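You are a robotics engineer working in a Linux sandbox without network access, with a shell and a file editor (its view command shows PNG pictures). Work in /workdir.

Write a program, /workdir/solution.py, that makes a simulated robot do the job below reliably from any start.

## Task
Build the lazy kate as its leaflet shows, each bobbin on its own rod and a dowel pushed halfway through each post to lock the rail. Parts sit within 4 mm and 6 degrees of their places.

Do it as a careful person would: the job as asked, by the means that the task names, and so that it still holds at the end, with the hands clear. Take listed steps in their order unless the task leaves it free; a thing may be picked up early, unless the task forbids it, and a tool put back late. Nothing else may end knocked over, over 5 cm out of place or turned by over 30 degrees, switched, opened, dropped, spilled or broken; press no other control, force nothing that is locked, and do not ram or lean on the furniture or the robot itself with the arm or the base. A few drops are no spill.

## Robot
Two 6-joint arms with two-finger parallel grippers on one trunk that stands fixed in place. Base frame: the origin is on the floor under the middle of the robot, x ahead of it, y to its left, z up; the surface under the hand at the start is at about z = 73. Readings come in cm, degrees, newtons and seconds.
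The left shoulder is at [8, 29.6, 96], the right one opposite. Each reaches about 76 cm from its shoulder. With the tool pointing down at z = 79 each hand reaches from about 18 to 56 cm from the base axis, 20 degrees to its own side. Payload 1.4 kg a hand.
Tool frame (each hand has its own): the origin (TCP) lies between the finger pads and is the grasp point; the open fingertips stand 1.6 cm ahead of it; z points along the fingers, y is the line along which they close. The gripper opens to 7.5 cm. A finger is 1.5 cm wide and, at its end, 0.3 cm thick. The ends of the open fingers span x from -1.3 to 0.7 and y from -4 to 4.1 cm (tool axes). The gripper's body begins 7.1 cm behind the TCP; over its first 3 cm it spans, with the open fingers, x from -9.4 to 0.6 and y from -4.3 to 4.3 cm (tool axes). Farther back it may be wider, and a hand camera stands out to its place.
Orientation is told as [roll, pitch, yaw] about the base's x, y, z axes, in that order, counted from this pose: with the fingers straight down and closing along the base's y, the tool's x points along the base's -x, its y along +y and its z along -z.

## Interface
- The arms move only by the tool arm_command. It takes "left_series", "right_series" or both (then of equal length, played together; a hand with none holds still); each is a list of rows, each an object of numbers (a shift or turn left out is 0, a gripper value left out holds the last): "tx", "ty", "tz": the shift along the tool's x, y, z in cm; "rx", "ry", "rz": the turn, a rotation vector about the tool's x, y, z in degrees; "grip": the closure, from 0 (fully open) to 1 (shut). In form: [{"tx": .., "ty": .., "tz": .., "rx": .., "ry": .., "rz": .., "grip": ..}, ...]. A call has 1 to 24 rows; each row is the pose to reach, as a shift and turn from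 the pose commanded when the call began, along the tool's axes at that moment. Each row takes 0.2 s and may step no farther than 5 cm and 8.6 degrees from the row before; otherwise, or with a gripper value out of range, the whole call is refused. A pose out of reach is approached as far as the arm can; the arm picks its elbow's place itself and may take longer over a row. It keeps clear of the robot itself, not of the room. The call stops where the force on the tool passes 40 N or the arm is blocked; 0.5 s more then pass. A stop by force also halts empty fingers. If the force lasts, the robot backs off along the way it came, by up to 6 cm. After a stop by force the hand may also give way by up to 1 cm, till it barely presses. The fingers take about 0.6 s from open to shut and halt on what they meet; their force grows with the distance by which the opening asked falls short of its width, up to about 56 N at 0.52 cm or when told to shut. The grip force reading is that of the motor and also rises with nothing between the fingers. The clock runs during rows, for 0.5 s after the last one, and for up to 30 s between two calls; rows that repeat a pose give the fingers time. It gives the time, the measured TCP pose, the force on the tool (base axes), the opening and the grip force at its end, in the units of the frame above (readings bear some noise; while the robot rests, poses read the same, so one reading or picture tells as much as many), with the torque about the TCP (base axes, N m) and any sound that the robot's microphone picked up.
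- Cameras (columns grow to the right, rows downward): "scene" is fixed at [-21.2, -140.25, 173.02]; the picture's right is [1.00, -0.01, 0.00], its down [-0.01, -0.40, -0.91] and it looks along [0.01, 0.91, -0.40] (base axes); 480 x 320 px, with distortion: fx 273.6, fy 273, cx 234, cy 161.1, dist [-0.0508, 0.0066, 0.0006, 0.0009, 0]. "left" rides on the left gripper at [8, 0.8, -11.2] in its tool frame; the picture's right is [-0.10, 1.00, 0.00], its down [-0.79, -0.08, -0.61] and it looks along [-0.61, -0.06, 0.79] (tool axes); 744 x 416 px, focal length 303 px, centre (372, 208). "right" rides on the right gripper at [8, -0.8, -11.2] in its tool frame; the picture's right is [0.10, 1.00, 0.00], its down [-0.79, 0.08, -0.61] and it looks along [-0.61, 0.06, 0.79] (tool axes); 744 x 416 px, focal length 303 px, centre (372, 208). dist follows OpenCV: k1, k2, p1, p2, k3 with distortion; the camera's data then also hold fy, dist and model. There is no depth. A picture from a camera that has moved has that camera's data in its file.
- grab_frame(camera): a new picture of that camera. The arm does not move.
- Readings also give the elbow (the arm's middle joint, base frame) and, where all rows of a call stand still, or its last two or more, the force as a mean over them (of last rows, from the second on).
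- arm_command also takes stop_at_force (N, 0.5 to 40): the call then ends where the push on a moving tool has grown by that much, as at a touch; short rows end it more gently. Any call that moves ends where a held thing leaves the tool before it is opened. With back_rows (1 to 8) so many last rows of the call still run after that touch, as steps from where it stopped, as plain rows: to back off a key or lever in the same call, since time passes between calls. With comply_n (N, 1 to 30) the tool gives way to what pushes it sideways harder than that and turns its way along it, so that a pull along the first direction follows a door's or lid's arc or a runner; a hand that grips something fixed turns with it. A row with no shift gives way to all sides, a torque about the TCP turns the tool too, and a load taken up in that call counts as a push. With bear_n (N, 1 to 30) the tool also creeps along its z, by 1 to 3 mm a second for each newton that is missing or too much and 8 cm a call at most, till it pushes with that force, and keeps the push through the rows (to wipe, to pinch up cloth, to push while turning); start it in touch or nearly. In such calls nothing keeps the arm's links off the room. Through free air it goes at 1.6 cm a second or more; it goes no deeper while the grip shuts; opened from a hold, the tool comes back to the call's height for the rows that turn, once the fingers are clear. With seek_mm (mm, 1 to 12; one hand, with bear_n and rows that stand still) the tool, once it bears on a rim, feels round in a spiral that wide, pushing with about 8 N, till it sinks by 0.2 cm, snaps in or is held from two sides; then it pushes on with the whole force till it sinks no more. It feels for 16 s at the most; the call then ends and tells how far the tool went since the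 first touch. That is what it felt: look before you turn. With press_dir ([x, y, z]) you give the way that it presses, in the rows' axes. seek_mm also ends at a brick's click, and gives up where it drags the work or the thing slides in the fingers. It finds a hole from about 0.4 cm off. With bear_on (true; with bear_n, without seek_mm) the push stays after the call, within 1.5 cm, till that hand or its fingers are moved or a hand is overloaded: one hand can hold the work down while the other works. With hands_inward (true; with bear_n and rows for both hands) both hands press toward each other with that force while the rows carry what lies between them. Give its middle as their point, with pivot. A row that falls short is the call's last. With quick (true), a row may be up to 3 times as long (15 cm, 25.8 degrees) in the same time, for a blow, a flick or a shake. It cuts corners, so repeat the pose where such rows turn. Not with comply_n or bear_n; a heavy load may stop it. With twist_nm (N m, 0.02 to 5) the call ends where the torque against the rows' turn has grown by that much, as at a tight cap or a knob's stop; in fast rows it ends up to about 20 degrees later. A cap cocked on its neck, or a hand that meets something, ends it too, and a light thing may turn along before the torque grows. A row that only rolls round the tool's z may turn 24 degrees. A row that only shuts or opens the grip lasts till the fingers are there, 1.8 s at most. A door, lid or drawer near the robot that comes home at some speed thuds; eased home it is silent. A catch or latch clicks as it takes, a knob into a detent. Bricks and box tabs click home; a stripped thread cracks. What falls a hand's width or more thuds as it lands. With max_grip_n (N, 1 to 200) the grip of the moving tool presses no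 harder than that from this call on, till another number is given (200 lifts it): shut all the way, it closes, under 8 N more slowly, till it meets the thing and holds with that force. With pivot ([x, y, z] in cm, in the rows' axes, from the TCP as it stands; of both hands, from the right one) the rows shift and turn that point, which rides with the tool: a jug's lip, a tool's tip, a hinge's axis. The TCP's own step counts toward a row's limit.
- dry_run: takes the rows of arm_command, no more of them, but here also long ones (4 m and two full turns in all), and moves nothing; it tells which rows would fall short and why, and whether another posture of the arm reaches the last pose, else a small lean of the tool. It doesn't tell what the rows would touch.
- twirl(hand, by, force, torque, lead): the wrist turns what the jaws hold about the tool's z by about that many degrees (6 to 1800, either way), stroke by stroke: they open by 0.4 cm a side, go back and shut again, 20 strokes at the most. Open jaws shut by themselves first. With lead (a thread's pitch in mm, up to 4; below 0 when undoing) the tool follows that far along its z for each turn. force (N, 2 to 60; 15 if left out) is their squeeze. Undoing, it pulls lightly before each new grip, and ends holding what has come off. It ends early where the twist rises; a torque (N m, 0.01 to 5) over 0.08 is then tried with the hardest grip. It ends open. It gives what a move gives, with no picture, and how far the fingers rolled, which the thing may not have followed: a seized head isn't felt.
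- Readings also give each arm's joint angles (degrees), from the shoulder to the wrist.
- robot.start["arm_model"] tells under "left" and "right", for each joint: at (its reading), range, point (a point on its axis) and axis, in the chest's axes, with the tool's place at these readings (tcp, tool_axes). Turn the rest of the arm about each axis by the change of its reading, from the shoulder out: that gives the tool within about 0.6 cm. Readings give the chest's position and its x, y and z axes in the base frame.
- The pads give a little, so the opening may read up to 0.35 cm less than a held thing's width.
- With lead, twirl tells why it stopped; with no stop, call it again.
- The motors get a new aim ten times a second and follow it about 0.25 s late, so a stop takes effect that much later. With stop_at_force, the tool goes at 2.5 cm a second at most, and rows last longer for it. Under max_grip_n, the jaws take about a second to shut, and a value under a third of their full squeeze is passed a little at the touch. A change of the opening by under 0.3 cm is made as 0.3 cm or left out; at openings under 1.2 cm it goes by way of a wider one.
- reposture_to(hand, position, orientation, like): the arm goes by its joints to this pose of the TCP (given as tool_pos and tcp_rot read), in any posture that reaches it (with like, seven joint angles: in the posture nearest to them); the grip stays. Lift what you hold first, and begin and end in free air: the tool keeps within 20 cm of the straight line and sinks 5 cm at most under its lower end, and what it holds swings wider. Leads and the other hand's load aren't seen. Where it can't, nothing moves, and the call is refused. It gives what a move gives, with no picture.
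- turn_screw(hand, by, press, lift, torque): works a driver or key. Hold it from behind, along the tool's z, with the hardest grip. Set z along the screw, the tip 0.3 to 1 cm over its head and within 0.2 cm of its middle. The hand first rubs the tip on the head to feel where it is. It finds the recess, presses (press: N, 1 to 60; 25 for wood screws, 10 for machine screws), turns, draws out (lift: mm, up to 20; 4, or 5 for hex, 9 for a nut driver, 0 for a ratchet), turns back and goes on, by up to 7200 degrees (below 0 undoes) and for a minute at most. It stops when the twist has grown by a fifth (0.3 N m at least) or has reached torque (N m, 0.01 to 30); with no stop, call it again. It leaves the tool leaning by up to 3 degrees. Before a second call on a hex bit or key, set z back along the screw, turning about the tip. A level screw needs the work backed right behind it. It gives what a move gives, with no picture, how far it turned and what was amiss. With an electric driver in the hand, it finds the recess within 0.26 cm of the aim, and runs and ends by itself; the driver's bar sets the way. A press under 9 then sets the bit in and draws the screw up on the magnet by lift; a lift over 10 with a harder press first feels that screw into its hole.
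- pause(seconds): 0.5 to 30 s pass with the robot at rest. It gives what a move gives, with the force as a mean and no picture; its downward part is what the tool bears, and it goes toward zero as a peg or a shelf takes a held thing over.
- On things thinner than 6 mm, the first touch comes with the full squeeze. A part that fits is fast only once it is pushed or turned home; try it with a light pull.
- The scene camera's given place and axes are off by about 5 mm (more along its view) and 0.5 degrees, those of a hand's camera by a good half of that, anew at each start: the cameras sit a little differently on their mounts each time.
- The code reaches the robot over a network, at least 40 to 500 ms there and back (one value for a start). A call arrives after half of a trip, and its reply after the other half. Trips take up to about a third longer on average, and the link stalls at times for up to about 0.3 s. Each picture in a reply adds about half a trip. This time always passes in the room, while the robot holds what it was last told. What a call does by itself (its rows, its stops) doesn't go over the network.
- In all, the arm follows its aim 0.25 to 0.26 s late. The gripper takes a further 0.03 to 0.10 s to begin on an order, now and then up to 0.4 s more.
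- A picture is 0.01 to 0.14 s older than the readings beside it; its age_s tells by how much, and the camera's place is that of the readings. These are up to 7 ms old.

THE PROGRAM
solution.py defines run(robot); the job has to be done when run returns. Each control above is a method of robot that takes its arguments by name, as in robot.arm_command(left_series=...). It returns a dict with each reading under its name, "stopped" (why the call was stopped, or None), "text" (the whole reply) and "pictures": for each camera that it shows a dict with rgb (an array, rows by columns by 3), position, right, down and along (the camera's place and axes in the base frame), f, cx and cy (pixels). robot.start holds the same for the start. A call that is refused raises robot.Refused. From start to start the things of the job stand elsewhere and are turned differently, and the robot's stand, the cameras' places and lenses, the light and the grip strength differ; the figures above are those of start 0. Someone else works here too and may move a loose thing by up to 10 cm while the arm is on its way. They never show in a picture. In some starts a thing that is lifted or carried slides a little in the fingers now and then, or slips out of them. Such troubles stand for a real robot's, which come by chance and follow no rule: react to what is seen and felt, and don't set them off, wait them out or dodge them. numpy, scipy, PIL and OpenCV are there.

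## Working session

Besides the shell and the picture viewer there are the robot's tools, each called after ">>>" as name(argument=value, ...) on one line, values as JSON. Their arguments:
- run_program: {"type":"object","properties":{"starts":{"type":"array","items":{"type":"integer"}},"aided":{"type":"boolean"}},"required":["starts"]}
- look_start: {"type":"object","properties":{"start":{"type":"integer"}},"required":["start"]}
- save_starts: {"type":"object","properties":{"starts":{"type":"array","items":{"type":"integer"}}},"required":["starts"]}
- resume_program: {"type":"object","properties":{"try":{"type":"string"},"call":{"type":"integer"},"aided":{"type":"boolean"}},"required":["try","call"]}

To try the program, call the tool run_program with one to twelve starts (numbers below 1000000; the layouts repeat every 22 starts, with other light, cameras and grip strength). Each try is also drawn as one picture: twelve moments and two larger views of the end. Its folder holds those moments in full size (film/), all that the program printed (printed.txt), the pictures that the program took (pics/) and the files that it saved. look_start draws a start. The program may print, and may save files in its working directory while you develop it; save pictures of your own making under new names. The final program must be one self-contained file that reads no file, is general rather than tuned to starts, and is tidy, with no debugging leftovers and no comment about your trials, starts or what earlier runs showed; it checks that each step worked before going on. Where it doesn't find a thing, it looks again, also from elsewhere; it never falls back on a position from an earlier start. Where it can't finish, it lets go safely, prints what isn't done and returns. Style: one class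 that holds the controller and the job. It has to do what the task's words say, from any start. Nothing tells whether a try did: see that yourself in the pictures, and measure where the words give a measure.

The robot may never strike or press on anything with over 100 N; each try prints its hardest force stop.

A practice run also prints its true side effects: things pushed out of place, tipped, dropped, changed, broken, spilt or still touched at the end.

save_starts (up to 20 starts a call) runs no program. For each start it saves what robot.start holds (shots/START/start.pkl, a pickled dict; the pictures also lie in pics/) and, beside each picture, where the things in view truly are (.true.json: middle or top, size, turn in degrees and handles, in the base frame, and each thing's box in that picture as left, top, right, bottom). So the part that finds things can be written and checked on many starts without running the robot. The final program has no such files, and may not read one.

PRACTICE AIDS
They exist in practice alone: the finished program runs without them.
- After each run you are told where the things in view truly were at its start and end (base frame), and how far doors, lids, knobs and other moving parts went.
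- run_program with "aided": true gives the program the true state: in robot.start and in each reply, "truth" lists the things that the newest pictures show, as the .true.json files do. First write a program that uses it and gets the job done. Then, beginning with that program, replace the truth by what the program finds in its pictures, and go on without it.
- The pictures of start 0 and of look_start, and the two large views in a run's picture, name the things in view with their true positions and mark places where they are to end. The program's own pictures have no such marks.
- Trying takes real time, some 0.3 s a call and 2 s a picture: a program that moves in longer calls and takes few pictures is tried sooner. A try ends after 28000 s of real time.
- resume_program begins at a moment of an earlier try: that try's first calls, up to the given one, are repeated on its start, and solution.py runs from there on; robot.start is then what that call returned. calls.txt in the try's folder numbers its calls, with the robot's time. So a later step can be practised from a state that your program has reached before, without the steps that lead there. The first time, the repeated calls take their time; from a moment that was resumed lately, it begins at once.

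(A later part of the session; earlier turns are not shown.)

```bash
cd /workdir; cat src/e_parts.py
```

```text
# ---------------------------------------------------------------- the loose parts

def corners_of(solid):
    """Points whose hull is a solid."""
    angles = np.radians(np.arange(0, 360, 22.5))
    ring = np.column_stack([np.cos(angles), np.sin(angles)]) if solid.kind == 'cylinder' else [(1, 1), (1, -1), (-1, -1), (-1, 1)]
    return carry(solid.frame, np.array([(x, y, z) for x, y in ring for z in (-1, 1)]) * solid.half)


def grips_at(spots, depths, tilts, sides):
    """Grips as (tool pose in the part's frame, width, merit).

    spots: (y, z, merit); depths: (how far the spot lies ahead of the TCP, merit);
    tilts of the tool from the part's z: (degrees, merit); sides: (heading, width).
    """
    return [(pose((0, y, z), tool_axes(tilt, heading)) @ pose((0, 0, -ahead)), width, bonus + firmness + liking)
            for y, z, bonus in spots for ahead, firmness in depths for tilt, liking in tilts for heading, width in sides]


def grip_table(grips, margin=0.2, slack=5.0):
    """Grips as arrays, with the room in cm and in degrees of a joint that they must leave."""
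    poses, widths, merits = map(np.array, zip(*grips))
    return SimpleNamespace(poses=poses, widths=widths, merits=merits, margin=margin, slack=slack)


def loosened(grips, leeway):
    """The same grips, asking for less room."""
    return SimpleNamespace(**{**vars(grips), 'margin': grips.margin - leeway, 'slack': grips.slack * (1 - leeway)})


def traits(solids, grips, ups, depth, turns=24, flips=False, force=200, lift=3.0, hover=2.5, drops=(0.0,), lean=1.0,
           through=False, rolls=(0,), odd_ups=()):
    """What sets one kind of part apart.

    ups: which of its axes may point up when it is set down, and odd_ups when it has fallen or been moved;
    depth: how far it slides from its host's mouth to its seat;
    turns, flips: it looks the same after so many turns about its z, and end for end; force: the grip it is held with;
    lift: what clears its stand; hover: how far before the mouth it is brought, in case it has sunk in the fingers;
    drops: how far short of its seat the hand may let go; lean: its play when seated;
    through: it has no stop and does not fall home, but stays where it is pushed; rolls: angles off its side
    at which it may be laid down, so that it topples onto another side than the one it was found on.
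    """
    size = np.ptp(np.vstack([corners_of(solid) for solid in solids]), axis=0)
    length = size[2]
    twins = [pose(axes=turn((0, 0, 360 * k / turns))) for k in range(turns)]
    twins += [twin @ pose((0, 0, length), FLIP) for twin in twins if flips]
    grips = [grip for grip in grips if clearance(place_balls(grip[0], HAND_BALLS), [body('', solids)]) > 0.4]
    return dict(solids=solids, colour=max(solids, key=lambda solid: solid.half.prod()).colour, length=length,
                span=size.max(), width=np.median(size), axis=np.eye(3)[size.argmax()], middle=length / 2 * Z,
                twins=np.array(twins), round=turns > 2, ups=ups, all_ups=[*ups, *odd_ups], depth=depth, force=force, lift=lift, hover=hover,
                drops=drops, lean=lean, through=through, rolls=rolls, grips=grip_table(grips))


LEANING = [(tilt, 0) for tilt in range(25, 86, 10)]
# A bobbin is held by its top flange, best deep between the fingers, or else by its yarn.
BOBBIN_GRIPS = (grips_at([(0, 7.75, 0)], [(0, 0)], LEANING[:5], [(0, 5.5)])
                + grips_at([(0, 8.75, -0.7), (0, 9.75, -1.4)], [(0, 0)], LEANING, [(0, 5.5)])
                + grips_at([(0, 9.75, -3)], [(0.9, 0)], LEANING, [(0, 5.5)])
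                + grips_at([(0, 5, -3)], [(0, 0), (0.6, -0.5)], [(tilt, 0) for tilt in (90, 105, 120, 135)], [(0, 4.8)]))
UPRIGHT = [(30, 0), (40, 0), (50, 0), (60, -0.3), (70, -0.8), (80, -1.5)]
FALLEN = [(tilt, -3) for tilt in (95, 110, 125, -55, -70, -85, -100, -120)]
KINDS = {
    'post': traits(POST, grips_at([(0, 9, 0), (0, 10.5, 0), (0, 12, -0.3)], [(0, 0), (0.8, -1)], UPRIGHT,
                                  [(0, 2.8), (90, 2.4)])
                   + grips_at([(0, 5, -1), (0, 8, 0), (0, 11, 0)], [(0.8, 0), (1.4, -1)], FALLEN, [(0, 2.8), (90, 2.4)]),
                   [X, Y], 1.8, turns=2, hover=4.0, lean=0.25, odd_ups=[Z]),
    'rod': traits(ROD, grips_at([(0, 7, 0.3), (0, 8.5, 0), (0, 10, -0.3)], [(0, 0), (1.4, -2)], UPRIGHT, [(0, 0.8)])
                  + grips_at([(0, 7.5, 0), (0, 10, -0.5), (0, 12.5, -1.5)], [(1.4, 0)], FALLEN, [(0, 0.8)]),
                  [X], 1.9, flips=True, lift=4.2, hover=5.5, lean=2.0),
    'washer': traits(WASHER, grips_at([(0, 0.25, 0)], [(1.0, 0), (1.5, -1.5)],
                                      [(0, -0.8), (15, 0), (25, 0), (35, -0.4), (45, -1.6), (55, -2.6)], [(0, 4.1)]),
                     [Z], 13.1, flips=True, force=20, drops=(3, 4, 5, 6, 7, 8.5)),
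    'rail': traits(RAIL, grips_at([(y, 0.6, -abs(y) / 4) for y in (-7, -3.5, 0, 3.5, 7)], [(1.0, 0), (1.3, -0.5), (1.55, -1.5)],
                                  [(tilt, 0) for tilt in (0, 15, 30, 45)], [(90, 3.0)]),
                   [Z], 3.4, turns=2, flips=True, odd_ups=unit(np.array([Z + 0.27 * X, Z - 0.27 * X]))),
    'dowel': traits(DOWEL, grips_at([(0, 3.6, 0), (0, 4.6, -0.5), (0, 5.6, -0.5)], [(0.9, 0), (1.4, -1.5)],
                                    [(-tilt, 0) for tilt in (45, 55, 65, 75, 90)], [(0, 0.7)]),
                    [X], 3.9, flips=True, drops=(0.0, 2.0, 2.3), lean=2.5, through=True),
    'guide': traits(GUIDE, grips_at([(0, 3.5, 0), (0, 4.5, -0.4), (0, 5.5, -0.8)], [(0, 0), (1.2, -1.5)], [(15, 0)] + UPRIGHT + FALLEN,
                                    [(0, 1.8), (90, 1.4)]), [X, Y], 1.5, turns=2, hover=3.5, rolls=(0, -33, 33), odd_ups=[Z]),
    'peg': traits(PEG, grips_at([(0, 3.7, 0)], [(0.3, 0), (0.9, -1)], [(0, 0), (15, 0)] + UPRIGHT + FALLEN + [(150, -3)], [(0, 2.2)]),
                  [Z, X, -Z], 1.6, odd_ups=[unit(X + 0.21 * Z)]),
    **{f'{colour} bobbin': traits(bobbin_shape(colour), BOBBIN_GRIPS, [Z, X], 12.6, flips=True, force=40, hover=4.0,
                                  drops=(0.1, 0.5, 1.0, 2.0))
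       for colour in ('red', 'yellow', 'blue')},
}
IN_STAND = spread_of((0.15, 0.15, 0.03), (0.7, 0.7, 2))
IN_FENCE = spread_of((0.1, 0.1, 0.01), (0.05, 0.05, 0.4))
LYING = spread_of((1, 1, 0.2), (2, 2, 10))
LEVEL = spread_of((0.5, 0.5, 0.04), (0.4, 0.4, 5))
PROPPED = spread_of(0.2, 3)
SHIFTED = spread_of((0.5, 0.5, 0.1), (1, 1, 3))
TUMBLED = spread_of((1, 1, 0.8), 18)


def make_part(name, stand, seat, hosts, loose=False):
    """A part with the pose that it should start in, the one that it must end in, and what it is joined to there.

    frame and doubt tell where it was last seen; rest and spread where it can be, given what it rests on.
    A loose part has no sure place and has to be found first. failures lists the grips that did not work,
    and alarms counts how often it seemed to be gone when a hand came near.
    """
    return SimpleNamespace(name=name, frame=stand, rest=stand, spread=IN_STAND, doubt=IN_STAND, seat=seat, hosts=hosts,
                           loose=loose, found=not loose, seated=False, attempts=0, failures=[], alarms=0,
                           **KINDS[name])


def list_steps(base):
    """The leaflet's steps, each as its parts in the order in which they are easiest to reach."""
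    def row(y, z):
        return pose((ROW_X, y, z))

    rod_places = (-ROD_Y, 0, ROD_Y)
    posts = [make_part('post', pose((*stand, 0.2)), row(y, 0.6), [base]) for stand, y in zip(POST_STANDS, (-POST_Y, POST_Y))]
    rods = [make_part('rod', pose((*stand, 0)), row(y, 0.5), [base]) for stand, y in zip(ROD_STANDS, rod_places)]
    washers = [make_part('washer', pose((*stand, 0.8)), row(y, BASE_TOP), [rod])
               for stand, y, rod in zip(WASHER_STANDS, rod_places, rods)]
    bobbins = [make_part(f'{colour} bobbin', pose((5, -30, 0)), row(rod_places[k], 2.9), [rods[k]], loose=True)
               for colour, k in (('yellow', 1), ('blue', 0), ('red', 2))]
    rail = make_part('rail', pose((*RAIL_STAND, 0.8)), row(0, 13.6), posts, loose=True)
    dowels = [make_part('dowel', pose((x + 3.2, y, 1.53), turn((0, -90, 0))),
                        post.seat @ pose((3.2, 0, CROSS_HOLE), turn((0, -90, 0))), [post])
              for (x, y), post in zip(DOWEL_STANDS, posts)]
    peg = make_part('peg', pose((*PEG_STAND, 0)), pose((*PEG_HOLE, 0.8)), [base], loose=True)
    guide = make_part('guide', pose((*GUIDE_STAND, 0.2)), pose((*GUIDE_HOLE, 0.9)), [base])
    return [posts, rods, washers, bobbins, [rail], dowels, [peg, guide]]


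def meeting_points(part, height):
    """Where a part's foot, that far short of its seat, meets each of its hosts if they stand as drawn."""
    places = np.array([host.seat[:3, 3] for host in part.hosts])
    return carry(part.seat, height * Z) + places - places.mean(0)


def mouth_doubt(part):
    """How unsure it is where a part's hosts stand, as a vector across its way in."""
    doubts = []
    for host, mouth in zip(part.hosts, meeting_points(part, part.depth)):
        lever = mouth - carry(host.frame, host.middle)
        slopes = part.seat[:3, :2].T @ np.hstack([np.eye(3), np.radians(cross(np.eye(3), lever)).T])
        squares, ways = np.linalg.eigh(slopes @ host.doubt @ slopes.T)
        doubts.append(part.seat[:3, :2] @ ways[:, 1] * np.sqrt(squares[1]))
    return max(doubts, key=np.linalg.norm)


def aim_for(part, height):
    """The pose of a part that far short of its seat, shifted and turned along with its hosts.

    Along its way in it follows them by half, so that it ends near both their middle and its place as drawn.
    """
    drawn, way = meeting_points(part, height), part.seat[:3, 2]
    actual = np.array([carry(host.frame @ inverse(host.seat), point) for host, point in zip(part.hosts, drawn)])
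    actual -= np.outer((actual - drawn) @ way, way) / 2
    skew = np.degrees(cross(unit(drawn[-1] - drawn[0]), unit(actual[-1] - actual[0])))
    return pose(actual.mean(0), turn(skew * Z) @ part.seat[:3, :3])


def misfit(part):
    """How far a part is short of its seat, how far beside its way there, and by what angle it is askew.

    A part that bridges two hosts is farther short at its higher end, by rise.
    """
    height = carry(inverse(aim_for(part, 0)) @ part.frame, part.middle)[2] - part.middle[2]
    relative = inverse(aim_for(part, np.clip(height, 0, part.depth))) @ part.frame
    offset, axes = carry(relative, part.middle) - part.middle, (relative @ part.twins)[:, :3, :3]
    cosine = axes[:, 2, 2] if part.round else (np.trace(axes, axis1=1, axis2=2) - 1) / 2
    return SimpleNamespace(height=np.clip(height, 0, part.depth) + offset[2], aside=np.hypot(*offset[:2]),
                           angle=np.degrees(np.arccos(np.clip(cosine.max(), -1, 1))),
                           rise=abs(relative[2, 1]) * np.ptp(meeting_points(part, 0)[:, 1]) / 2)


def is_entered(part):
    off = misfit(part)
    return -3 < off.height < part.depth - 0.45 and off.aside < 1.2 and off.angle < 15


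def is_caught(part):
    """Whether a part has entered at each of its hosts."""
    off = misfit(part)
    return is_entered(part) and off.height + off.rise < part.depth - 0.45


def is_home(part):
    off = misfit(part)
    low, high = (-0.2, 0.2) if part.through else (-0.5, 0.3 - off.rise)
    return low < off.height < high and off.aside < 0.3 + 0.03 * part.length and off.angle < 5.5


def nearest_twin(part, frame, target):
    """The number of the twin that turns a pose of a part most nearly into another."""
    return np.argmax(np.trace((inverse(target) @ frame @ part.twins)[:, :3, :3], axis1=1, axis2=2))


def host_lean(part):
    return max(angle_between(host.frame[:3, 2], Z) for host in part.hosts)


def settle(part):
    """From now on a part is taken to rest on its seat, with the lean that its fit allows."""
    frame = part.frame @ part.twins[nearest_twin(part, part.frame, part.seat)]
    part.frame, part.rest = shifted(frame, (0, 0, carry(part.seat - frame, part.middle)[2])), part.seat
    part.spread = wobble(part.seat[:3, :3] @ (part.middle - Z), (0.1, 0.1, 0.01), (part.lean, part.lean, 1.0))
    part.seated = True


def pinched(tool, frame, grip):
    """The pose of a part, meant to be held by a grip, once the closing fingers have centred it."""
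    hold = inverse(tool) @ frame
    off = twist_between(inverse(grip), hold, np.zeros(3))
    return tool @ twisted(inverse(grip), off * (1, 0, 1, 0, 1, 0), np.zeros(3))


def strain(tool, frame, other):
    """How much two poses of a held part differ in the ways that the pads hardly allow."""
    off = twist_between(inverse(tool) @ frame, inverse(tool) @ other, np.zeros(3))
    return ((off[[1, 3, 5]] / (0.08, 1.8, 1.8)) ** 2).sum()


def verdict(fit, fewest=16):
    """Whether a fit shows a part to be there; None where too little of it is in view."""
    if fit.count < fewest:
        return None
    return bool(fit.share > fit.bars.there)


def is_clear(fit):
    """Whether a fit leaves no doubt."""
    return verdict(fit) and fit.share > fit.bars.clear


def is_absent(fit):
    """Whether a fit shows beyond doubt that a part is not there."""
    return fit.count >= 30 and fit.share < 0.15


def evidence(fit):
    """The edges that a fit found, less what counts against it for those that it missed."""
    return fit.count * (fit.share - fit.bars.even)


def support_of(fit):
    return fit.count * (fit.share - 0.3)


def novelty(shun):
    """A merit of lines of sight: steep, and along none of some others."""
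    return lambda rays: -sum(3 * np.exp(-(np.linalg.norm(rays - ray, axis=1) / 0.3) ** 2) for ray in shun) - 2 * rays[:, 2]


def crossing(way, other):
    """A merit of lines of sight: square to another one, when both are seen along a way."""
    return lambda rays: 5 * np.linalg.norm(cross(unit(cross(rays, way)), unit(cross(other, way))), axis=1)


def parallax(way, shun):
    """A merit of lines of sight that tell how far off a thing is that lies along a way, beside the last of some others."""
    return lambda rays: novelty(shun)(rays) + 0.7 * crossing(way, shun[-1])(rays)


def broadside(way):
    """A merit of lines of sight: square to a way."""
    return lambda rays: -8 * np.abs(rays @ way)


def extremes(part):
    """Points at a part's middle and near its ends."""
    solid = max(part.solids, key=lambda solid: solid.half.prod())
    reach = np.array([0, solid.half[1], part.length / 2]) - 0.2
    return carry(part.frame, part.middle + np.array([(0, 0, 0), (0, 1, 1), (0, -1, 1), (0, 1, -1), (0, -1, -1)]) * reach)


def shows(view, points, scene):
    """Which points a view shows from near enough, with nothing before them."""
    eye = view.frame[:3, 3]
    (pixels, depth), distance = project(view, points), np.linalg.norm(points - eye, axis=1)
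    return in_sight(view, pixels, 6) & (depth > 0) & (distance < 52) & (cast(scene, eye, unit(points - eye))[0] > distance - 1)


def resting_poses(part, up, step):
    """The poses of a part that lies with one of its axes up on a level surface at z = 0, its middle over the origin."""
    corners = np.vstack([corners_of(solid) for solid in part.solids]) - part.middle
    axes = Rotation.align_vectors([Z], [up])[0].as_matrix()
    span = 1 if part.round and abs(up[2]) == 1 else 180 if abs(up[2]) > 0.9 or part.twins[-1, 2, 2] < 0 else 360
    return [pose((0, 0, -(corners @ up).min()), turn((0, 0, yaw)) @ axes) @ pose(-part.middle) for yaw in range(0, span, step)]


def levelled(part, frame):
    """The pose nearest to a given one in which a part lies level."""
    ups = ((frame @ part.twins)[:, :3, :3] @ np.transpose(part.all_ups)).transpose(0, 2, 1).reshape(-1, 3)
    tilt = Rotation.align_vectors([Z], [ups[np.argmax(ups[:, 2])]])[0].as_rotvec(degrees=True)
    return twisted(frame, np.r_[0, 0, 0, tilt], carry(frame, part.middle))


def landed(part, frame, way, reach, things):
    """The pose in which a part first meets a thing as it passes through a given one along a way."""
    frames = np.array([shifted(frame, way * step) for step in np.linspace(-reach, reach, 61)])
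    return frames[np.argmax(clearance(place_balls(frames, shape_balls(part.solids)), without(things, [part])) < 0)]


def blind_spread(part, view):
    """The spread of the twists of a part that hardly change how it looks in a view."""
    ray, way = unit(carry(part.frame, part.middle) - view.frame[:3, 3]), part.frame[:3, :3] @ part.axis
    twists = np.zeros((4, 6))
    twists[:2, :3], twists[2:, 3:] = (2.5 * ray, 0.08 * part.span * way), (15 * unit(cross(ray, way)), 12 * (not part.round) * way)
    return twists.T @ twists + spread_of(0.1, 1)


def exposed(rgb, gain):
    """A colour in brighter or dimmer light. Near the top of its range a camera washes it out."""
    rgb = np.multiply(rgb, gain)
    return 255 - np.maximum(255 - rgb, 10) * np.clip(1.8 - rgb.max() / 250, 0.6, 1)


def colour_gains(view, scene, colour):
    """For every second pixel, from -1 to 1: does it look more like a colour than like what the scene has there?

    Also tells which of these pixels lie before the leaflet, whose drawings have the same colours.
    """
    tones, hidden = view.tone[::2, ::2], view.hidden[::2, ::2]
    pixels = 2 * np.indices(hidden.shape)[::-1].reshape(2, -1).T
    expected = cast(scene, view.frame[:3, 3], rays_of(view, pixels))[1].reshape(tones.shape)
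    on_mat, on_pine, on_paper, in_room, alike = (np.all(expected == TONES[name], -1)
                                                 for name in ('mat', 'pine', 'paper', 'room', colour))
    plain = ~hidden & ~on_paper & ~in_room
    if plain.sum() < 500:
        return np.zeros(hidden.shape, np.float32), on_paper
    light = np.median((tones - expected)[plain & on_mat if (plain & on_mat).sum() > 500 else plain], 0)
    shades = [tone(exposed(COLOURS[colour], shade * np.exp(2 * light[0]))) + light * (0, 1, 1)
              for shade in (0.75, 1.0, 1.25, 1.5, 1.75)]
    unlike_scene, unlike_room, *unlike_shades = (np.linalg.norm((tones - other) * (0.8, 1, 1), axis=-1)
                                                 for other in [expected + light, TONES['room'] + light] + shades)
    unlike_rest = np.minimum(unlike_scene, np.where(on_mat | on_pine, 0.55, np.minimum(unlike_room, 0.55)))
    gains = np.clip((unlike_rest - np.min(unlike_shades, 0) - 0.03) / 0.2, -1, 1)
    border = cv2.morphologyEx(expected, cv2.MORPH_GRADIENT, np.ones((3, 3))).max(-1) > 0
    return np.where(~hidden & ~in_room & ~alike & ~border, gains, 0).astype(np.float32), on_paper


def match_silhouette(view, part, frame, gains, reach):
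    """Slides a part's silhouette over the gains. Gives the best sum and the pixel where its middle then lies."""
    eye = view.frame[:3, 3]
    solids = sorted((solid for solid in part.solids if solid.colour != 'hole'),
                    key=lambda solid: -np.linalg.norm(carry(frame, solid.frame[:3, 3]) - eye))
    hulls = [np.clip(project(view, carry(frame, corners_of(as_seen(solid, frame, eye))))[0] / 2, -150, 500) for solid in solids]
    low, high = np.floor(np.vstack(hulls).min(0)).astype(int), np.ceil(np.vstack(hulls).max(0)).astype(int)
    mask = np.zeros((high - low + 1)[::-1], np.float32)
    for solid, hull in zip(solids, hulls):
        cv2.fillConvexPoly(mask, cv2.convexHull(((hull - low) * 8).astype(np.int32)), float(solid.colour == part.colour),
                           shift=3)
    window = cv2.warpAffine(gains, np.column_stack([np.eye(2), reach - low]), tuple((high - low + 1 + 2 * reach).tolist()))
    sums = cv2.matchTemplate(window, mask, cv2.TM_CCORR)
    sums *= 1 - 0.05 * (((np.indices(sums.shape) - reach) / reach) ** 2).sum(0)
    _, best, _, shift = cv2.minMaxLoc(sums)
    return best, project(view, carry(frame, part.middle))[0] + 2 * (np.array(shift) - reach)


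def guess_poses(view, part, gains, on_paper, ground):
    """Resting poses of a part that would explain the patches of its colour in a view, the likeliest first."""
    eye = view.frame[:3, 3]

    def laid(resting, pixel, level):
        ray = rays_of(view, pixel)
        place = eye + ray * (level + carry(resting, part.middle)[2] - eye[2]) / min(ray[2], -0.15)
        return shifted(resting, (place[0], place[1], level))

    def level_under(frame):
        depth = cast(ground, np.r_[carry(frame, part.middle)[:2], 30.0], -Z[None])[0][0]
        return round(float(np.clip(30 - depth, TABLE_TOP, BASE_TOP)), 2)

    _, _, boxes, centres = cv2.connectedComponentsWithStats(((gains > 0.3) & ~on_paper).astype(np.uint8))
    guesses = []
    for box, centre in sorted(zip(boxes[1:], 2 * centres[1:]), key=lambda blob: -blob[0][4])[:6]:
        slope = -rays_of(view, centre)[2]
        size = part.span * view.focal * slope / eye[2] / 2
        if box[4] < 12 or slope < 0.3 or not 0.1 * size < box[2:4].max() < 3 * size:
            continue
        for up in part.all_ups:
            restings = resting_poses(part, up, min(10, int(60 * part.width / part.span)))
            for level in {level_under(laid(restings[0], centre, level)) for level in (0, BASE_TOP)}:
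                rated = [(*match_silhouette(view, part, laid(resting, centre, level), gains, 6 + int(size / 2)), resting)
                         for resting in restings]
                for _, pixel, resting in sorted(rated, key=lambda entry: -entry[0])[:2]:
                    under = level_under(laid(resting, pixel, level))
                    score, pixel = match_silhouette(view, part, laid(resting, pixel, under), gains, 5)
                    guesses.append((score, laid(resting, pixel, under)))
    return [frame for score, frame in sorted(guesses, key=lambda guess: -guess[0]) if score > 8]
```

```bash
cd /workdir; cat src/f_ctrl.py src/h_grasp.py
```

```text
class LazyKate:
    """The controller and the job. A step that does not work raises RuntimeError and is tried again."""

    def __init__(self, robot):
        self.robot = robot
        self.random = np.random.default_rng(0)
        self.left, self.right = self.arms = [make_arm(robot.start, side) for side in ('left', 'right')]
        for arm in self.arms:
            arm.foot = pose(-np.array(KIT_GUESS))
            locate(arm)
        self.board, self.table, self.leaflet = body('board', BOARD), body('table', TABLE), body('leaflet', LEAFLET)
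        self.base = SimpleNamespace(name='base', solids=BASE, colour='pine', middle=1.2 * Z, frame=np.eye(4), rest=np.eye(4),
                                    seat=np.eye(4), spread=IN_FENCE, doubt=IN_FENCE, lean=0.0)
        self.steps = list_steps(self.base)
        self.parts = [part for step in self.steps for part in step]
        self.unknown = [body('unknown things', [block('room', (0, 0, 8), (70, 150, 18))])]

    @property
    def scene(self):
        return [self.board, self.base, self.table, self.leaflet] + [part for part in self.parts if part.found]

    @property
    def missing(self):
        return [part for part in self.parts if not part.found]

    @property
    def unseated(self):
        return [part for part in self.parts if not part.seated]

    def other(self, arm):
        return self.right if arm is self.left else self.left

    # ------------------------------------------------------------ moving

    def take_in(self, reply):
        for arm in self.arms:
            arm.gap = reply[arm.side + '_finger_gap']
            follow(arm, read_pose(reply, arm.side))

    def command(self, arm, rows, **options):
        """Sends rows to one arm, and checks that what is held still is. Gives the reason of a stop, if any."""
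        try:
            reply = self.robot.arm_command(**{arm.side + '_series': rows}, **options)
        except self.robot.Refused as refusal:
            raise RuntimeError(f'a move was refused: {refusal}') from refusal
        self.take_in(reply)
        self.trace(arm, rows, options, reply)
        for each in self.arms:
            if each.part and not grips_width(each, each.width):
                self.take_in(self.robot.pause(seconds=1.5))
                part, each.width = each.part, each.gap + 0.1
                if each.gap < 0.25:
                    each.part, part.found = None, False
                raise RuntimeError(f'the {part.name} slipped in the {each.side} hand')
        return reply['stopped']

    def play(self, arm, postures, rest=1, **options):
        """Runs through true postures, one a row, or more rows where a step is too long for one."""
        aims = [reading_for(arm, joints) for joints in postures]
        aims += aims[-1:] * rest
        for _ in range(12):
            rows, at = [], arm.read
            while aims and len(rows) < 24:
                twist = twist_between(at, aims[0], at[:3, 3])
                count = int(max(np.linalg.norm(twist[:3]) / 4.5, np.linalg.norm(twist[3:]) / 8)) + 1
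                at = aims.pop(0) if count == 1 else twisted(at, twist / count, at[:3, 3])
                step = inverse(arm.read) @ at
                rows.append(dict(zip(('tx', 'ty', 'tz', 'rx', 'ry', 'rz'), np.r_[step[:3, 3], turn_of(step)].tolist())))
            stopped = self.command(arm, rows, **options)
            if stopped or not aims:
                return stopped
        return 'the way is too long'

    def slide(self, arm, tool, step=0.6, stir=0.0, **options):
        """Moves the tool in a straight line, or circling round that line by stir."""
        start = arm.tool
        twist = twist_between(start, tool, start[:3, 3])
        count = max(int(np.ceil(max(np.linalg.norm(twist[:3]), np.linalg.norm(twist[3:]) / 2.5) / step)), 22 if stir else 1)
        shifts = stirring(count, stir, unit(twist[:3]))
        tools = [shifted(twisted(start, twist * (k + 1) / count, start[:3, 3]), shifts[k]) for k in range(count)]
        return self.play(arm, joints_for(arm, np.array(tools)), **options)

    def approach(self, arm, tool, way, beyond=0.0, stir=0.0, **options):
        """Backs off and comes up to a pose along a way: the joints' friction then leaves the same error each time."""
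        marks = [-1.0, -1.5, -1.4, -1.1, -0.85, -0.6, -0.4, -0.2, 0.0]
        shifts = [way * mark for mark in marks]
        if stir:
            shifts += [way * 0.2, *(np.linspace(0.4, beyond - 0.15, 30)[:, None] * way + stirring(30, stir, way)), way * beyond]
        else:
            shifts += [way * mark for mark in np.linspace(0, beyond, int(beyond / 0.2) + 1)[1:]]
        return self.play(arm, joints_for(arm, np.array([shifted(tool, shift) for shift in shifts])), rest=0, **options)

    def bear(self, arm, way, force, **options):
        """Pushes along a way with a force."""
        return self.command(arm, [{}] * 6, bear_n=force, press_dir=(way @ arm.tool[:3, :3]).tolist(), **options)

    def set_gap(self, arm, gap, force=200):
        if abs(gap - arm.gap) > 0.2:
            self.command(arm, [{'grip': float(np.clip(1 - gap / FULL_GAP, 0, 1))}], max_grip_n=force)

    def room_for(self, arm, joints, gap, skip=(), load=None):
        """For each posture, the clearance of an arm, and of a load, from the things and from postures that proved barred."""
        things = without(self.scene, [*skip, arm.part]) + self.unknown + [body('trunk', TRUNK, arm.foot)]
        barred = [np.linalg.norm((joints - posture) * JOINT_LEVERS, axis=-1) - 2 for posture in arm.barred]
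        return np.min([clearance(arm_balls(arm, joints, gap, load), things)] + barred, 0)

    def waypoints(self, arm, ends, count):
        """Postures that may lead from one to another: backed off, raised, and a number at random between the two."""
        tools = tool_at(arm, ends)
        lifts = np.array([(0, -a, -b, a + b - c, 0, 0) for a, b, c in ((8, 0, 0), (18, 0, 8), (30, -8, 15))])
        raised = ends[:, None] + lifts
        near = [shifted(tool @ pose((0, 0, -back)), rise * Z) for tool in tools for back in (0, 4, 9) for rise in (0, 4, 8, 14)]
        joints = np.vstack([*raised, raised.mean(0), joints_for(arm, np.array(near))])
        if count:
            between = tool_at(arm, ends[0] + self.random.uniform(-0.1, 1.1, (count, 1)) * (ends[1] - ends[0]))
            between[:, :3, 3] += self.random.uniform((-14, -8, 0), (8, 8, 18), (count, 3))
            joints = np.vstack([joints, joints_for(arm, between)]) + self.random.normal(0, 5, (len(joints) + count, 6))
        return joints[(joint_room(arm.linkage, joints) > 5) & (tool_at(arm, joints)[:, 2, 3] < 42)]

    def find_route(self, arm, goal):
        """Postures on a free way to a goal, or None. Passing near things or low between the loose parts counts as a risk."""
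        load, ends, others = load_balls(arm), np.array([arm.joints, goal]), own_balls(self.other(arm))

        def measure(joints):
            balls = arm_balls(arm, joints, arm.gap, load)
            room = np.minimum(self.room_for(arm, joints, arm.gap, load=load), ball_clearance(balls, others) - 2.5)
            return room, lowest(balls), tool_at(arm, joints)[:, :3, 3]

        end_room, end_height, end_places = measure(ends)

        def risk(joints):
            room, height, places = measure(joints)
            away = places[:, None] - end_places
            gained = (room[:, None] - end_room + 0.3) / (0.2 * np.linalg.norm(away, axis=-1) + 0.01)
            leeway = np.maximum(gained.max(1), (room - 1) / 1.5)
            climb = (end_height - 4 + 0.8 * np.linalg.norm(away[..., :2], axis=-1)).min(1)
            low = height < np.minimum(climb, LOOSE_HEIGHT)
            return np.where(leeway > 0.1, 80 * np.maximum(1 - leeway, 0) ** 2 + 50 * low, np.inf)

        nodes, known, path = ends, {}, None
        for count, bearable in ((0, 12), (30, 30), (60, 60), (120, np.inf)):
            nodes = np.vstack([nodes, self.waypoints(arm, ends, count)])
            risks = risk(nodes)
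            nodes, risks = nodes[np.isfinite(risks)], risks[np.isfinite(risks)]
            path, worst = cheapest_path(nodes, risks, risk, known)
            if worst < bearable:
                break
        self.note('route', arm.side, count, round(worst, 1), path and len(path))
        return nodes[path] if path else None

    def paced(self, arm, route):
        """A route as postures one row apart, which lie closer together where it is tight."""
        postures = []
        for start, end in zip(route, route[1:]):
            fine = np.linspace(start, end, int(np.linalg.norm((end - start) * JOINT_LEVERS) / 0.5) + 2)
            tools = tool_at(arm, fine)
            room = self.room_for(arm, fine[::4], arm.gap, load=load_balls(arm)).repeat(4)[:len(fine) - 1]
            shifts = np.linalg.norm(np.diff(tools[:, :3, 3], axis=0), axis=1)
            turns = np.degrees(np.linalg.norm(np.diff(tools[:, :3, :3], axis=0), axis=(1, 2)) / np.sqrt(2))
            rows = np.r_[0, np.cumsum(np.maximum(shifts, turns / 1.8) / np.clip(0.8 + 0.55 * room, 1.0, 3.6))]
            marks = np.linspace(0, rows[-1], int(rows[-1]) + 2)[1:]
            postures += [start + (end - start) * share for share in np.interp(marks, rows, np.linspace(0, 1, len(rows)))]
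        return postures

    def travel(self, arm, tool, may_park=True):
        """Takes the tool to a pose by a free way, if need be after parking the other arm."""
        goal = joints_for(arm, tool)
        if np.abs(goal - arm.joints).max() < 0.2:
            return
        route = self.find_route(arm, goal)
        if route is None and may_park and not self.other(arm).part:
            self.park(self.other(arm))
            route = self.find_route(arm, goal)
        if route is None:
            raise RuntimeError(f'there is no free way for the {arm.side} arm')
        postures = self.paced(arm, route)
        stopped = self.play(arm, postures, rest=2)
        if stopped or np.linalg.norm(arm.tool[:3, 3] - tool[:3, 3]) > 2.5:
            reached = np.argmin(np.linalg.norm((postures - arm.joints) * JOINT_LEVERS, axis=1))
            arm.barred.append(postures[min(reached + 2, len(postures) - 1)])
            raise RuntimeError(f'the {arm.side} arm did not arrive: {stopped}')

    def park(self, arm):
        side = 1 if arm is self.left else -1
        home = arm.foot @ pose((28, 34 * side, 102), tool_axes(15, -10 * side))
        if np.linalg.norm(arm.tool[:3, 3] - home[:3, 3]) > 2:
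            self.travel(arm, home, may_park=False)

    def make_way(self, arm, tools, gap):
        """Parks the other arm if it stands near some poses of this one."""
        balls = arm_balls(arm, joints_for(arm, np.array(tools)), gap, load_balls(arm))
        if ball_clearance(balls, own_balls(self.other(arm))).min() < 5:
            self.park(self.other(arm))

    # ------------------------------------------------------------ gripping

    def rate_grips(self, arm, part, grips, frame, path, play):
        """Scores of grips, by the part's twins, with the part at a pose and shifted along a path."""
        tools = (frame @ part.twins @ grips.poses[:, None]).reshape(-1, 4, 4)
        gaps = np.minimum(grips.widths + play, FULL_GAP).repeat(len(part.twins))
        stations = [tools, tools @ pose((0, 0, -2.5)), tools @ pose((0, 0, -5))] + [pose(shift) @ tools for shift in path]
        alive, score = np.arange(len(tools)), np.zeros(len(tools))
        slack = np.full(len(tools), 25.0)
        for station in stations:
            joints = joints_for(arm, station[alive])
            slack[alive] = np.minimum(slack[alive], joint_room(arm.linkage, joints))
            score[alive] -= np.abs(joints[:, 4]) / 60 / len(stations)
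            alive = alive[slack[alive] > grips.slack]
        for station in stations:
            if len(alive):
                joints = joints_for(arm, station[alive])
                room = self.room_for(arm, joints, gaps[alive], [part])
                score[alive] += np.minimum(room, 1.5) * 2 / len(stations)
                alive = alive[room > grips.margin]
        if len(alive):
            shut = grips.widths.repeat(len(part.twins))[alive]
            alive = alive[self.room_for(arm, joints_for(arm, tools[alive]), shut, [part]) > grips.margin - 0.1]
        result = np.full(len(tools), -np.inf)
        result[alive] = (score + slack / 12)[alive]
        return result.reshape(len(grips.poses), -1)

    def choices(self, part, leeway):
        """For each arm the grips that it may use on a part: only the present one while the part is held."""
        for arm in self.arms:
            if arm.part is part:
                return [(arm, loosened(grip_table([(inverse(arm.hold), arm.width, 0.0)], -0.15, 1.5), leeway))]
        return [(arm, loosened(part.grips, leeway)) for arm in self.arms]

    def rate_start(self, arm, part, grips):
        if arm.part is part:
            return np.where(np.arange(len(part.twins)) == 0, 0.0, -np.inf)[None]
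        path = [] if is_entered(part) else [part.lift * Z]
        scores = self.rate_grips(arm, part, grips, part.frame, path, TAKING_PLAY) + grips.merits[:, None]
        tools = part.frame @ part.twins @ grips.poses[:, None]
        for failed in part.failures:
            scores -= 0.8 * np.exp(-(np.linalg.norm((tools - failed) * (3, 3, 3, 1), axis=(2, 3)) / 2) ** 2)
        return scores

    def rate_seat(self, arm, part, grips):
        """Scores of grips, by drops and twins, for sliding a part onto its seat."""
        way, top = part.seat[:3, 2], misfit(part).height if is_caught(part) else part.depth + part.hover
        return np.array([self.rate_grips(arm, part, grips, aim_for(part, drop), [way * (top - drop) * share for share in (0.3, 1)],
                                         LEAVING_PLAY) - 0.4 * drop for drop in part.drops])

    def plan_direct(self, part, leeway):
        """The best way to bring a part to its seat in one grip, or None."""
        plans = []
        for arm, grips in self.choices(part, leeway):
            starts, seats = self.rate_start(arm, part, grips), self.rate_seat(arm, part, grips)
            if is_entered(part):
                alike = [nearest_twin(part, part.seat, part.frame @ twin) for twin in part.twins]
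                nearer = np.array(part.drops) < max(misfit(part).height - 1.0, part.drops[0] + 0.01)
                total = starts + seats[:, :, alike] + np.where(nearer, 0, -20 if arm.part else -np.inf)[:, None, None]
                drop, kind, first = np.unravel_index(np.argmax(total), total.shape)
                last = alike[first]
            else:
                total = starts.max(1)[:, None] + seats
                drop, kind, last = np.unravel_index(np.argmax(total), total.shape)
                first = np.argmax(starts[kind])
            plans.append(SimpleNamespace(score=total.max(), arm=arm, grip=part.twins[first] @ grips.poses[kind],
                                         width=grips.widths[kind], twin=part.twins[last] @ inverse(part.twins[first]),
                                         drop=part.drops[drop], stop=None))
        best = max(plans, key=lambda plan: plan.score)
        return best if np.isfinite(best.score) else None

    def free_stops(self, part):
        """Poses in which a part could be set down on the mat, clear of everything."""
        balls, things = shape_balls(part.solids), without(self.scene, [part])
        raised = [body('', BOARD[1:])] + without(things, [self.board, self.table])
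        level = [frame for up in part.ups for frame in resting_poses(part, up, 30)]
        stops = np.array([shifted(frame, (x, y, 0)) for x in (-15, -9, 0, 10, 16) for y in range(-36, 37, 6) for frame in level])
        return stops[clearance(place_balls(stops, balls), raised) > 2.5]

    def plan_detour(self, part, leeway, aimless=False):
        """The best way to set a part down so that it can be taken anew, or None; aimless, to set it down anywhere.

        The part is let go at stop and comes to lie at rest, which differs where it is left to topple.
        """
        starts = [(arm, grips, self.rate_start(arm, part, grips)) for arm, grips in self.choices(part, leeway)]
        starts = [(arm, grips, start) for arm, grips, start in starts if np.isfinite(start).any()]
        rests, anew, plans = self.free_stops(part), loosened(part.grips, leeway), []
        seats = [self.rate_seat(arm, part, anew).max((0, 2)) + anew.merits for arm in self.arms]
        for count, rest in enumerate(self.random.permutation(rests)[:250 * bool(starts)]):
            if count >= 40 and len(plans) > 5:
                break
            onward = 0.0 if aimless else max((self.rate_grips(arm, part, anew, rest, [3 * Z], TAKING_PLAY).max(1) + seat).max()
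                                             for arm, seat in zip(self.arms, seats))
            onward -= 3 * (part.round and abs(rest[2, 2]) < 0.5)
            for (arm, grips, start), roll in product(starts, part.rolls if np.isfinite(onward) else ()):
                stop = shifted(rest @ pose(axes=turn(roll * Z)), abs(roll) / 80 * Z)
                total = start.max(1)[:, None] + self.rate_grips(arm, part, grips, shifted(stop, 0.2 * Z), [3 * Z], LEAVING_PLAY)
                kind, last = np.unravel_index(np.argmax(total), total.shape)
                first = part.twins[np.argmax(start[kind])]
                if np.isfinite(total.max()):
                    twin = part.twins[last] @ inverse(first)
                    plans.append(SimpleNamespace(score=total.max() + onward - abs(roll) / 10, arm=arm, width=grips.widths[kind],
                                                 grip=first @ grips.poses[kind], stop=stop @ twin, rest=rest @ twin))
        return max(plans, key=lambda plan: plan.score, default=None)

    def plan(self, part):
        """How to go on with a part: in one grip if that can be done, and with as much room as can be had."""
        plan = (self.plan_direct(part, 0) or self.plan_direct(part, 0.2) or self.plan_detour(part, 0.1)
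                or self.plan_direct(part, 0.45) or self.plan_detour(part, 0.45) or self.plan_detour(part, 0.6, aimless=True))
        if plan is None:
            part.found = any(arm.part is part for arm in self.arms)
            raise RuntimeError(f'no hand can get at the {part.name}')
        return plan

    def still_there(self, part, view):
        """Checks a part, and the loose ones next to it, against a view. Tells whether all are about where they were.

        A long part that was moved along itself still shows much of its outline, so more of it is asked for.
        """
        before, middle = part.frame, carry(part.frame, part.middle)
        for other in [part] + without(self.parts, [part]):
            near = np.linalg.norm(carry(other.frame, other.middle) - middle) < 12 + other.span / 2
            if other is part or near and other.found and other.loose and other.alarms < 3:
                least = 0.85 - 0.1 * other.alarms if other is part and part.loose and part.span > 20 else 0.0
                if self.sight(other, [view], SHIFTED, least) is False:
                    other.found, other.alarms = False, other.alarms + 1
        return not self.missing and np.linalg.norm(twist_between(before, part.frame, middle)[:3]) < 1.0

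    def take(self, part, plan):
        """Grips a part, and lifts it unless it is on its way in. Tells whether that worked."""
        arm, gap, entered = plan.arm, min(plan.width + TAKING_PLAY, FULL_GAP), is_entered(part)

        def short_by(distance):
            return part.frame @ plan.grip @ pose((0, 0, -distance))

        part.failures.append(short_by(0))
        self.make_way(arm, [short_by(6), short_by(0), shifted(short_by(0), 5 * Z)], gap)
        if gap < arm.gap and self.room_for(arm, arm.joints, gap) < 1:
            self.park(arm)
        self.set_gap(arm, min(gap, arm.gap))
        self.travel(arm, short_by(5.5))
        self.set_gap(arm, gap)
        if not self.still_there(part, self.look(arm)):
            return False
        self.slide(arm, short_by(2.5), 1.0)
        if self.still_there(part, self.look(arm)):
            self.slide(arm, short_by(0), stop_at_force=15)
            miss = carry(inverse(arm.tool), short_by(0)[:3, 3])
            self.note('miss', miss)
            if 0.25 < np.hypot(miss[0], miss[2]) < 1:
                self.slide(arm, short_by(0), stop_at_force=15)
            self.set_gap(arm, 0, part.force)
            if grips_width(arm, plan.width):
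                arm.part, arm.grip, arm.width = part, plan.grip, plan.width
                part.failures.pop()
                set_hold(arm, pinched(arm.tool, part.frame, plan.grip), 0.15, 2.0)
                if not entered:
                    self.slide(arm, shifted(arm.tool, part.lift * Z))
                self.check_hold(arm, [self.look(arm)])
                return True
            self.note('GRIP FAILED', arm.gap, plan.width)
            self.set_gap(arm, gap)
        self.slide(arm, arm.tool @ pose((0, 0, -4)), 0.8)
        return False

    def let_go(self, arm):
        """Opens the fingers a little and draws them back until they are clear."""
        arm.part = None
        self.set_gap(arm, arm.gap + LEAVING_PLAY)
        tools = np.array([arm.tool @ pose((0, 0, -back)) for back in (5.5, 6.5, 7.5)])
        joints = joints_for(arm, tools)
        room = np.minimum(self.room_for(arm, joints, arm.gap), 2.0) - 10 * (joint_room(arm.linkage, joints) < 3)
        self.slide(arm, tools[np.argmax(room)], 0.8)

    def set_down(self, part, plan):
        """Lays the held part on the mat."""
        arm = plan.arm
        self.make_way(arm, [plan.stop @ inverse(arm.hold)], arm.gap)
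        self.travel(arm, shifted(plan.stop, 3 * Z) @ inverse(arm.hold))
        self.track_held(arm, [self.look(arm)])
        self.slide(arm, shifted(plan.stop, -0.1 * Z) @ inverse(arm.hold), 0.3, stop_at_force=8)
        self.let_go(arm)
        part.frame = part.rest = shifted(plan.rest, (part.frame - plan.stop)[:3, 3] * (1, 1, 0))
        part.spread, part.loose = LYING, True
        self.still_there(part, self.look(arm))

    def put_away(self, arm, choosy=True):
        """Frees a hand. A part that does not sit in its host is set down: on a free spot if choosy, else right below."""
        if not is_caught(arm.part):
            plan = self.plan_detour(arm.part, 0.6, aimless=True) if choosy else None
            if plan:
                self.set_down(arm.part, plan)
                return
            if choosy:
                self.park(arm)
            self.slide(arm, shifted(arm.tool, -(lowest(own_balls(arm)) + 1) * Z), stop_at_force=8)
            arm.part.found = False
        self.let_go(arm)

    def check_hold(self, arm, views, jolt=1.0):
        """Tracks the held part. If it lies in the fingers in no way that can be made out, it is put away to be taken anew."""
        part = arm.part
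        if not self.track_held(arm, views, jolt):
            self.put_away(arm)
            part.found = False
            raise RuntimeError(f'the {part.name} was lost from sight in the {arm.side} hand')

    def fetch(self, part):
        """Gets a part into a hand in a grip that can seat it. Gives the plan for that."""
        for _ in range(10):
            self.search()
            plan = self.plan(part)
            self.note('PLAN', part.name, plan.arm.side, round(plan.score, 1), 'grip', plan.grip[:3, 3], 'toolz', (part.frame @ plan.grip)[:3, 2], 'drop', getattr(plan, 'drop', None), 'stop', None if plan.stop is None else plan.stop[:3, 2:].T)
            if plan.arm.part is not part:
                if not self.take(part, plan) or plan.stop is None:
                    continue
            if plan.stop is None:
                return plan
            self.set_down(part, plan)
        raise RuntimeError(f'the {part.name} could not be picked up')
```

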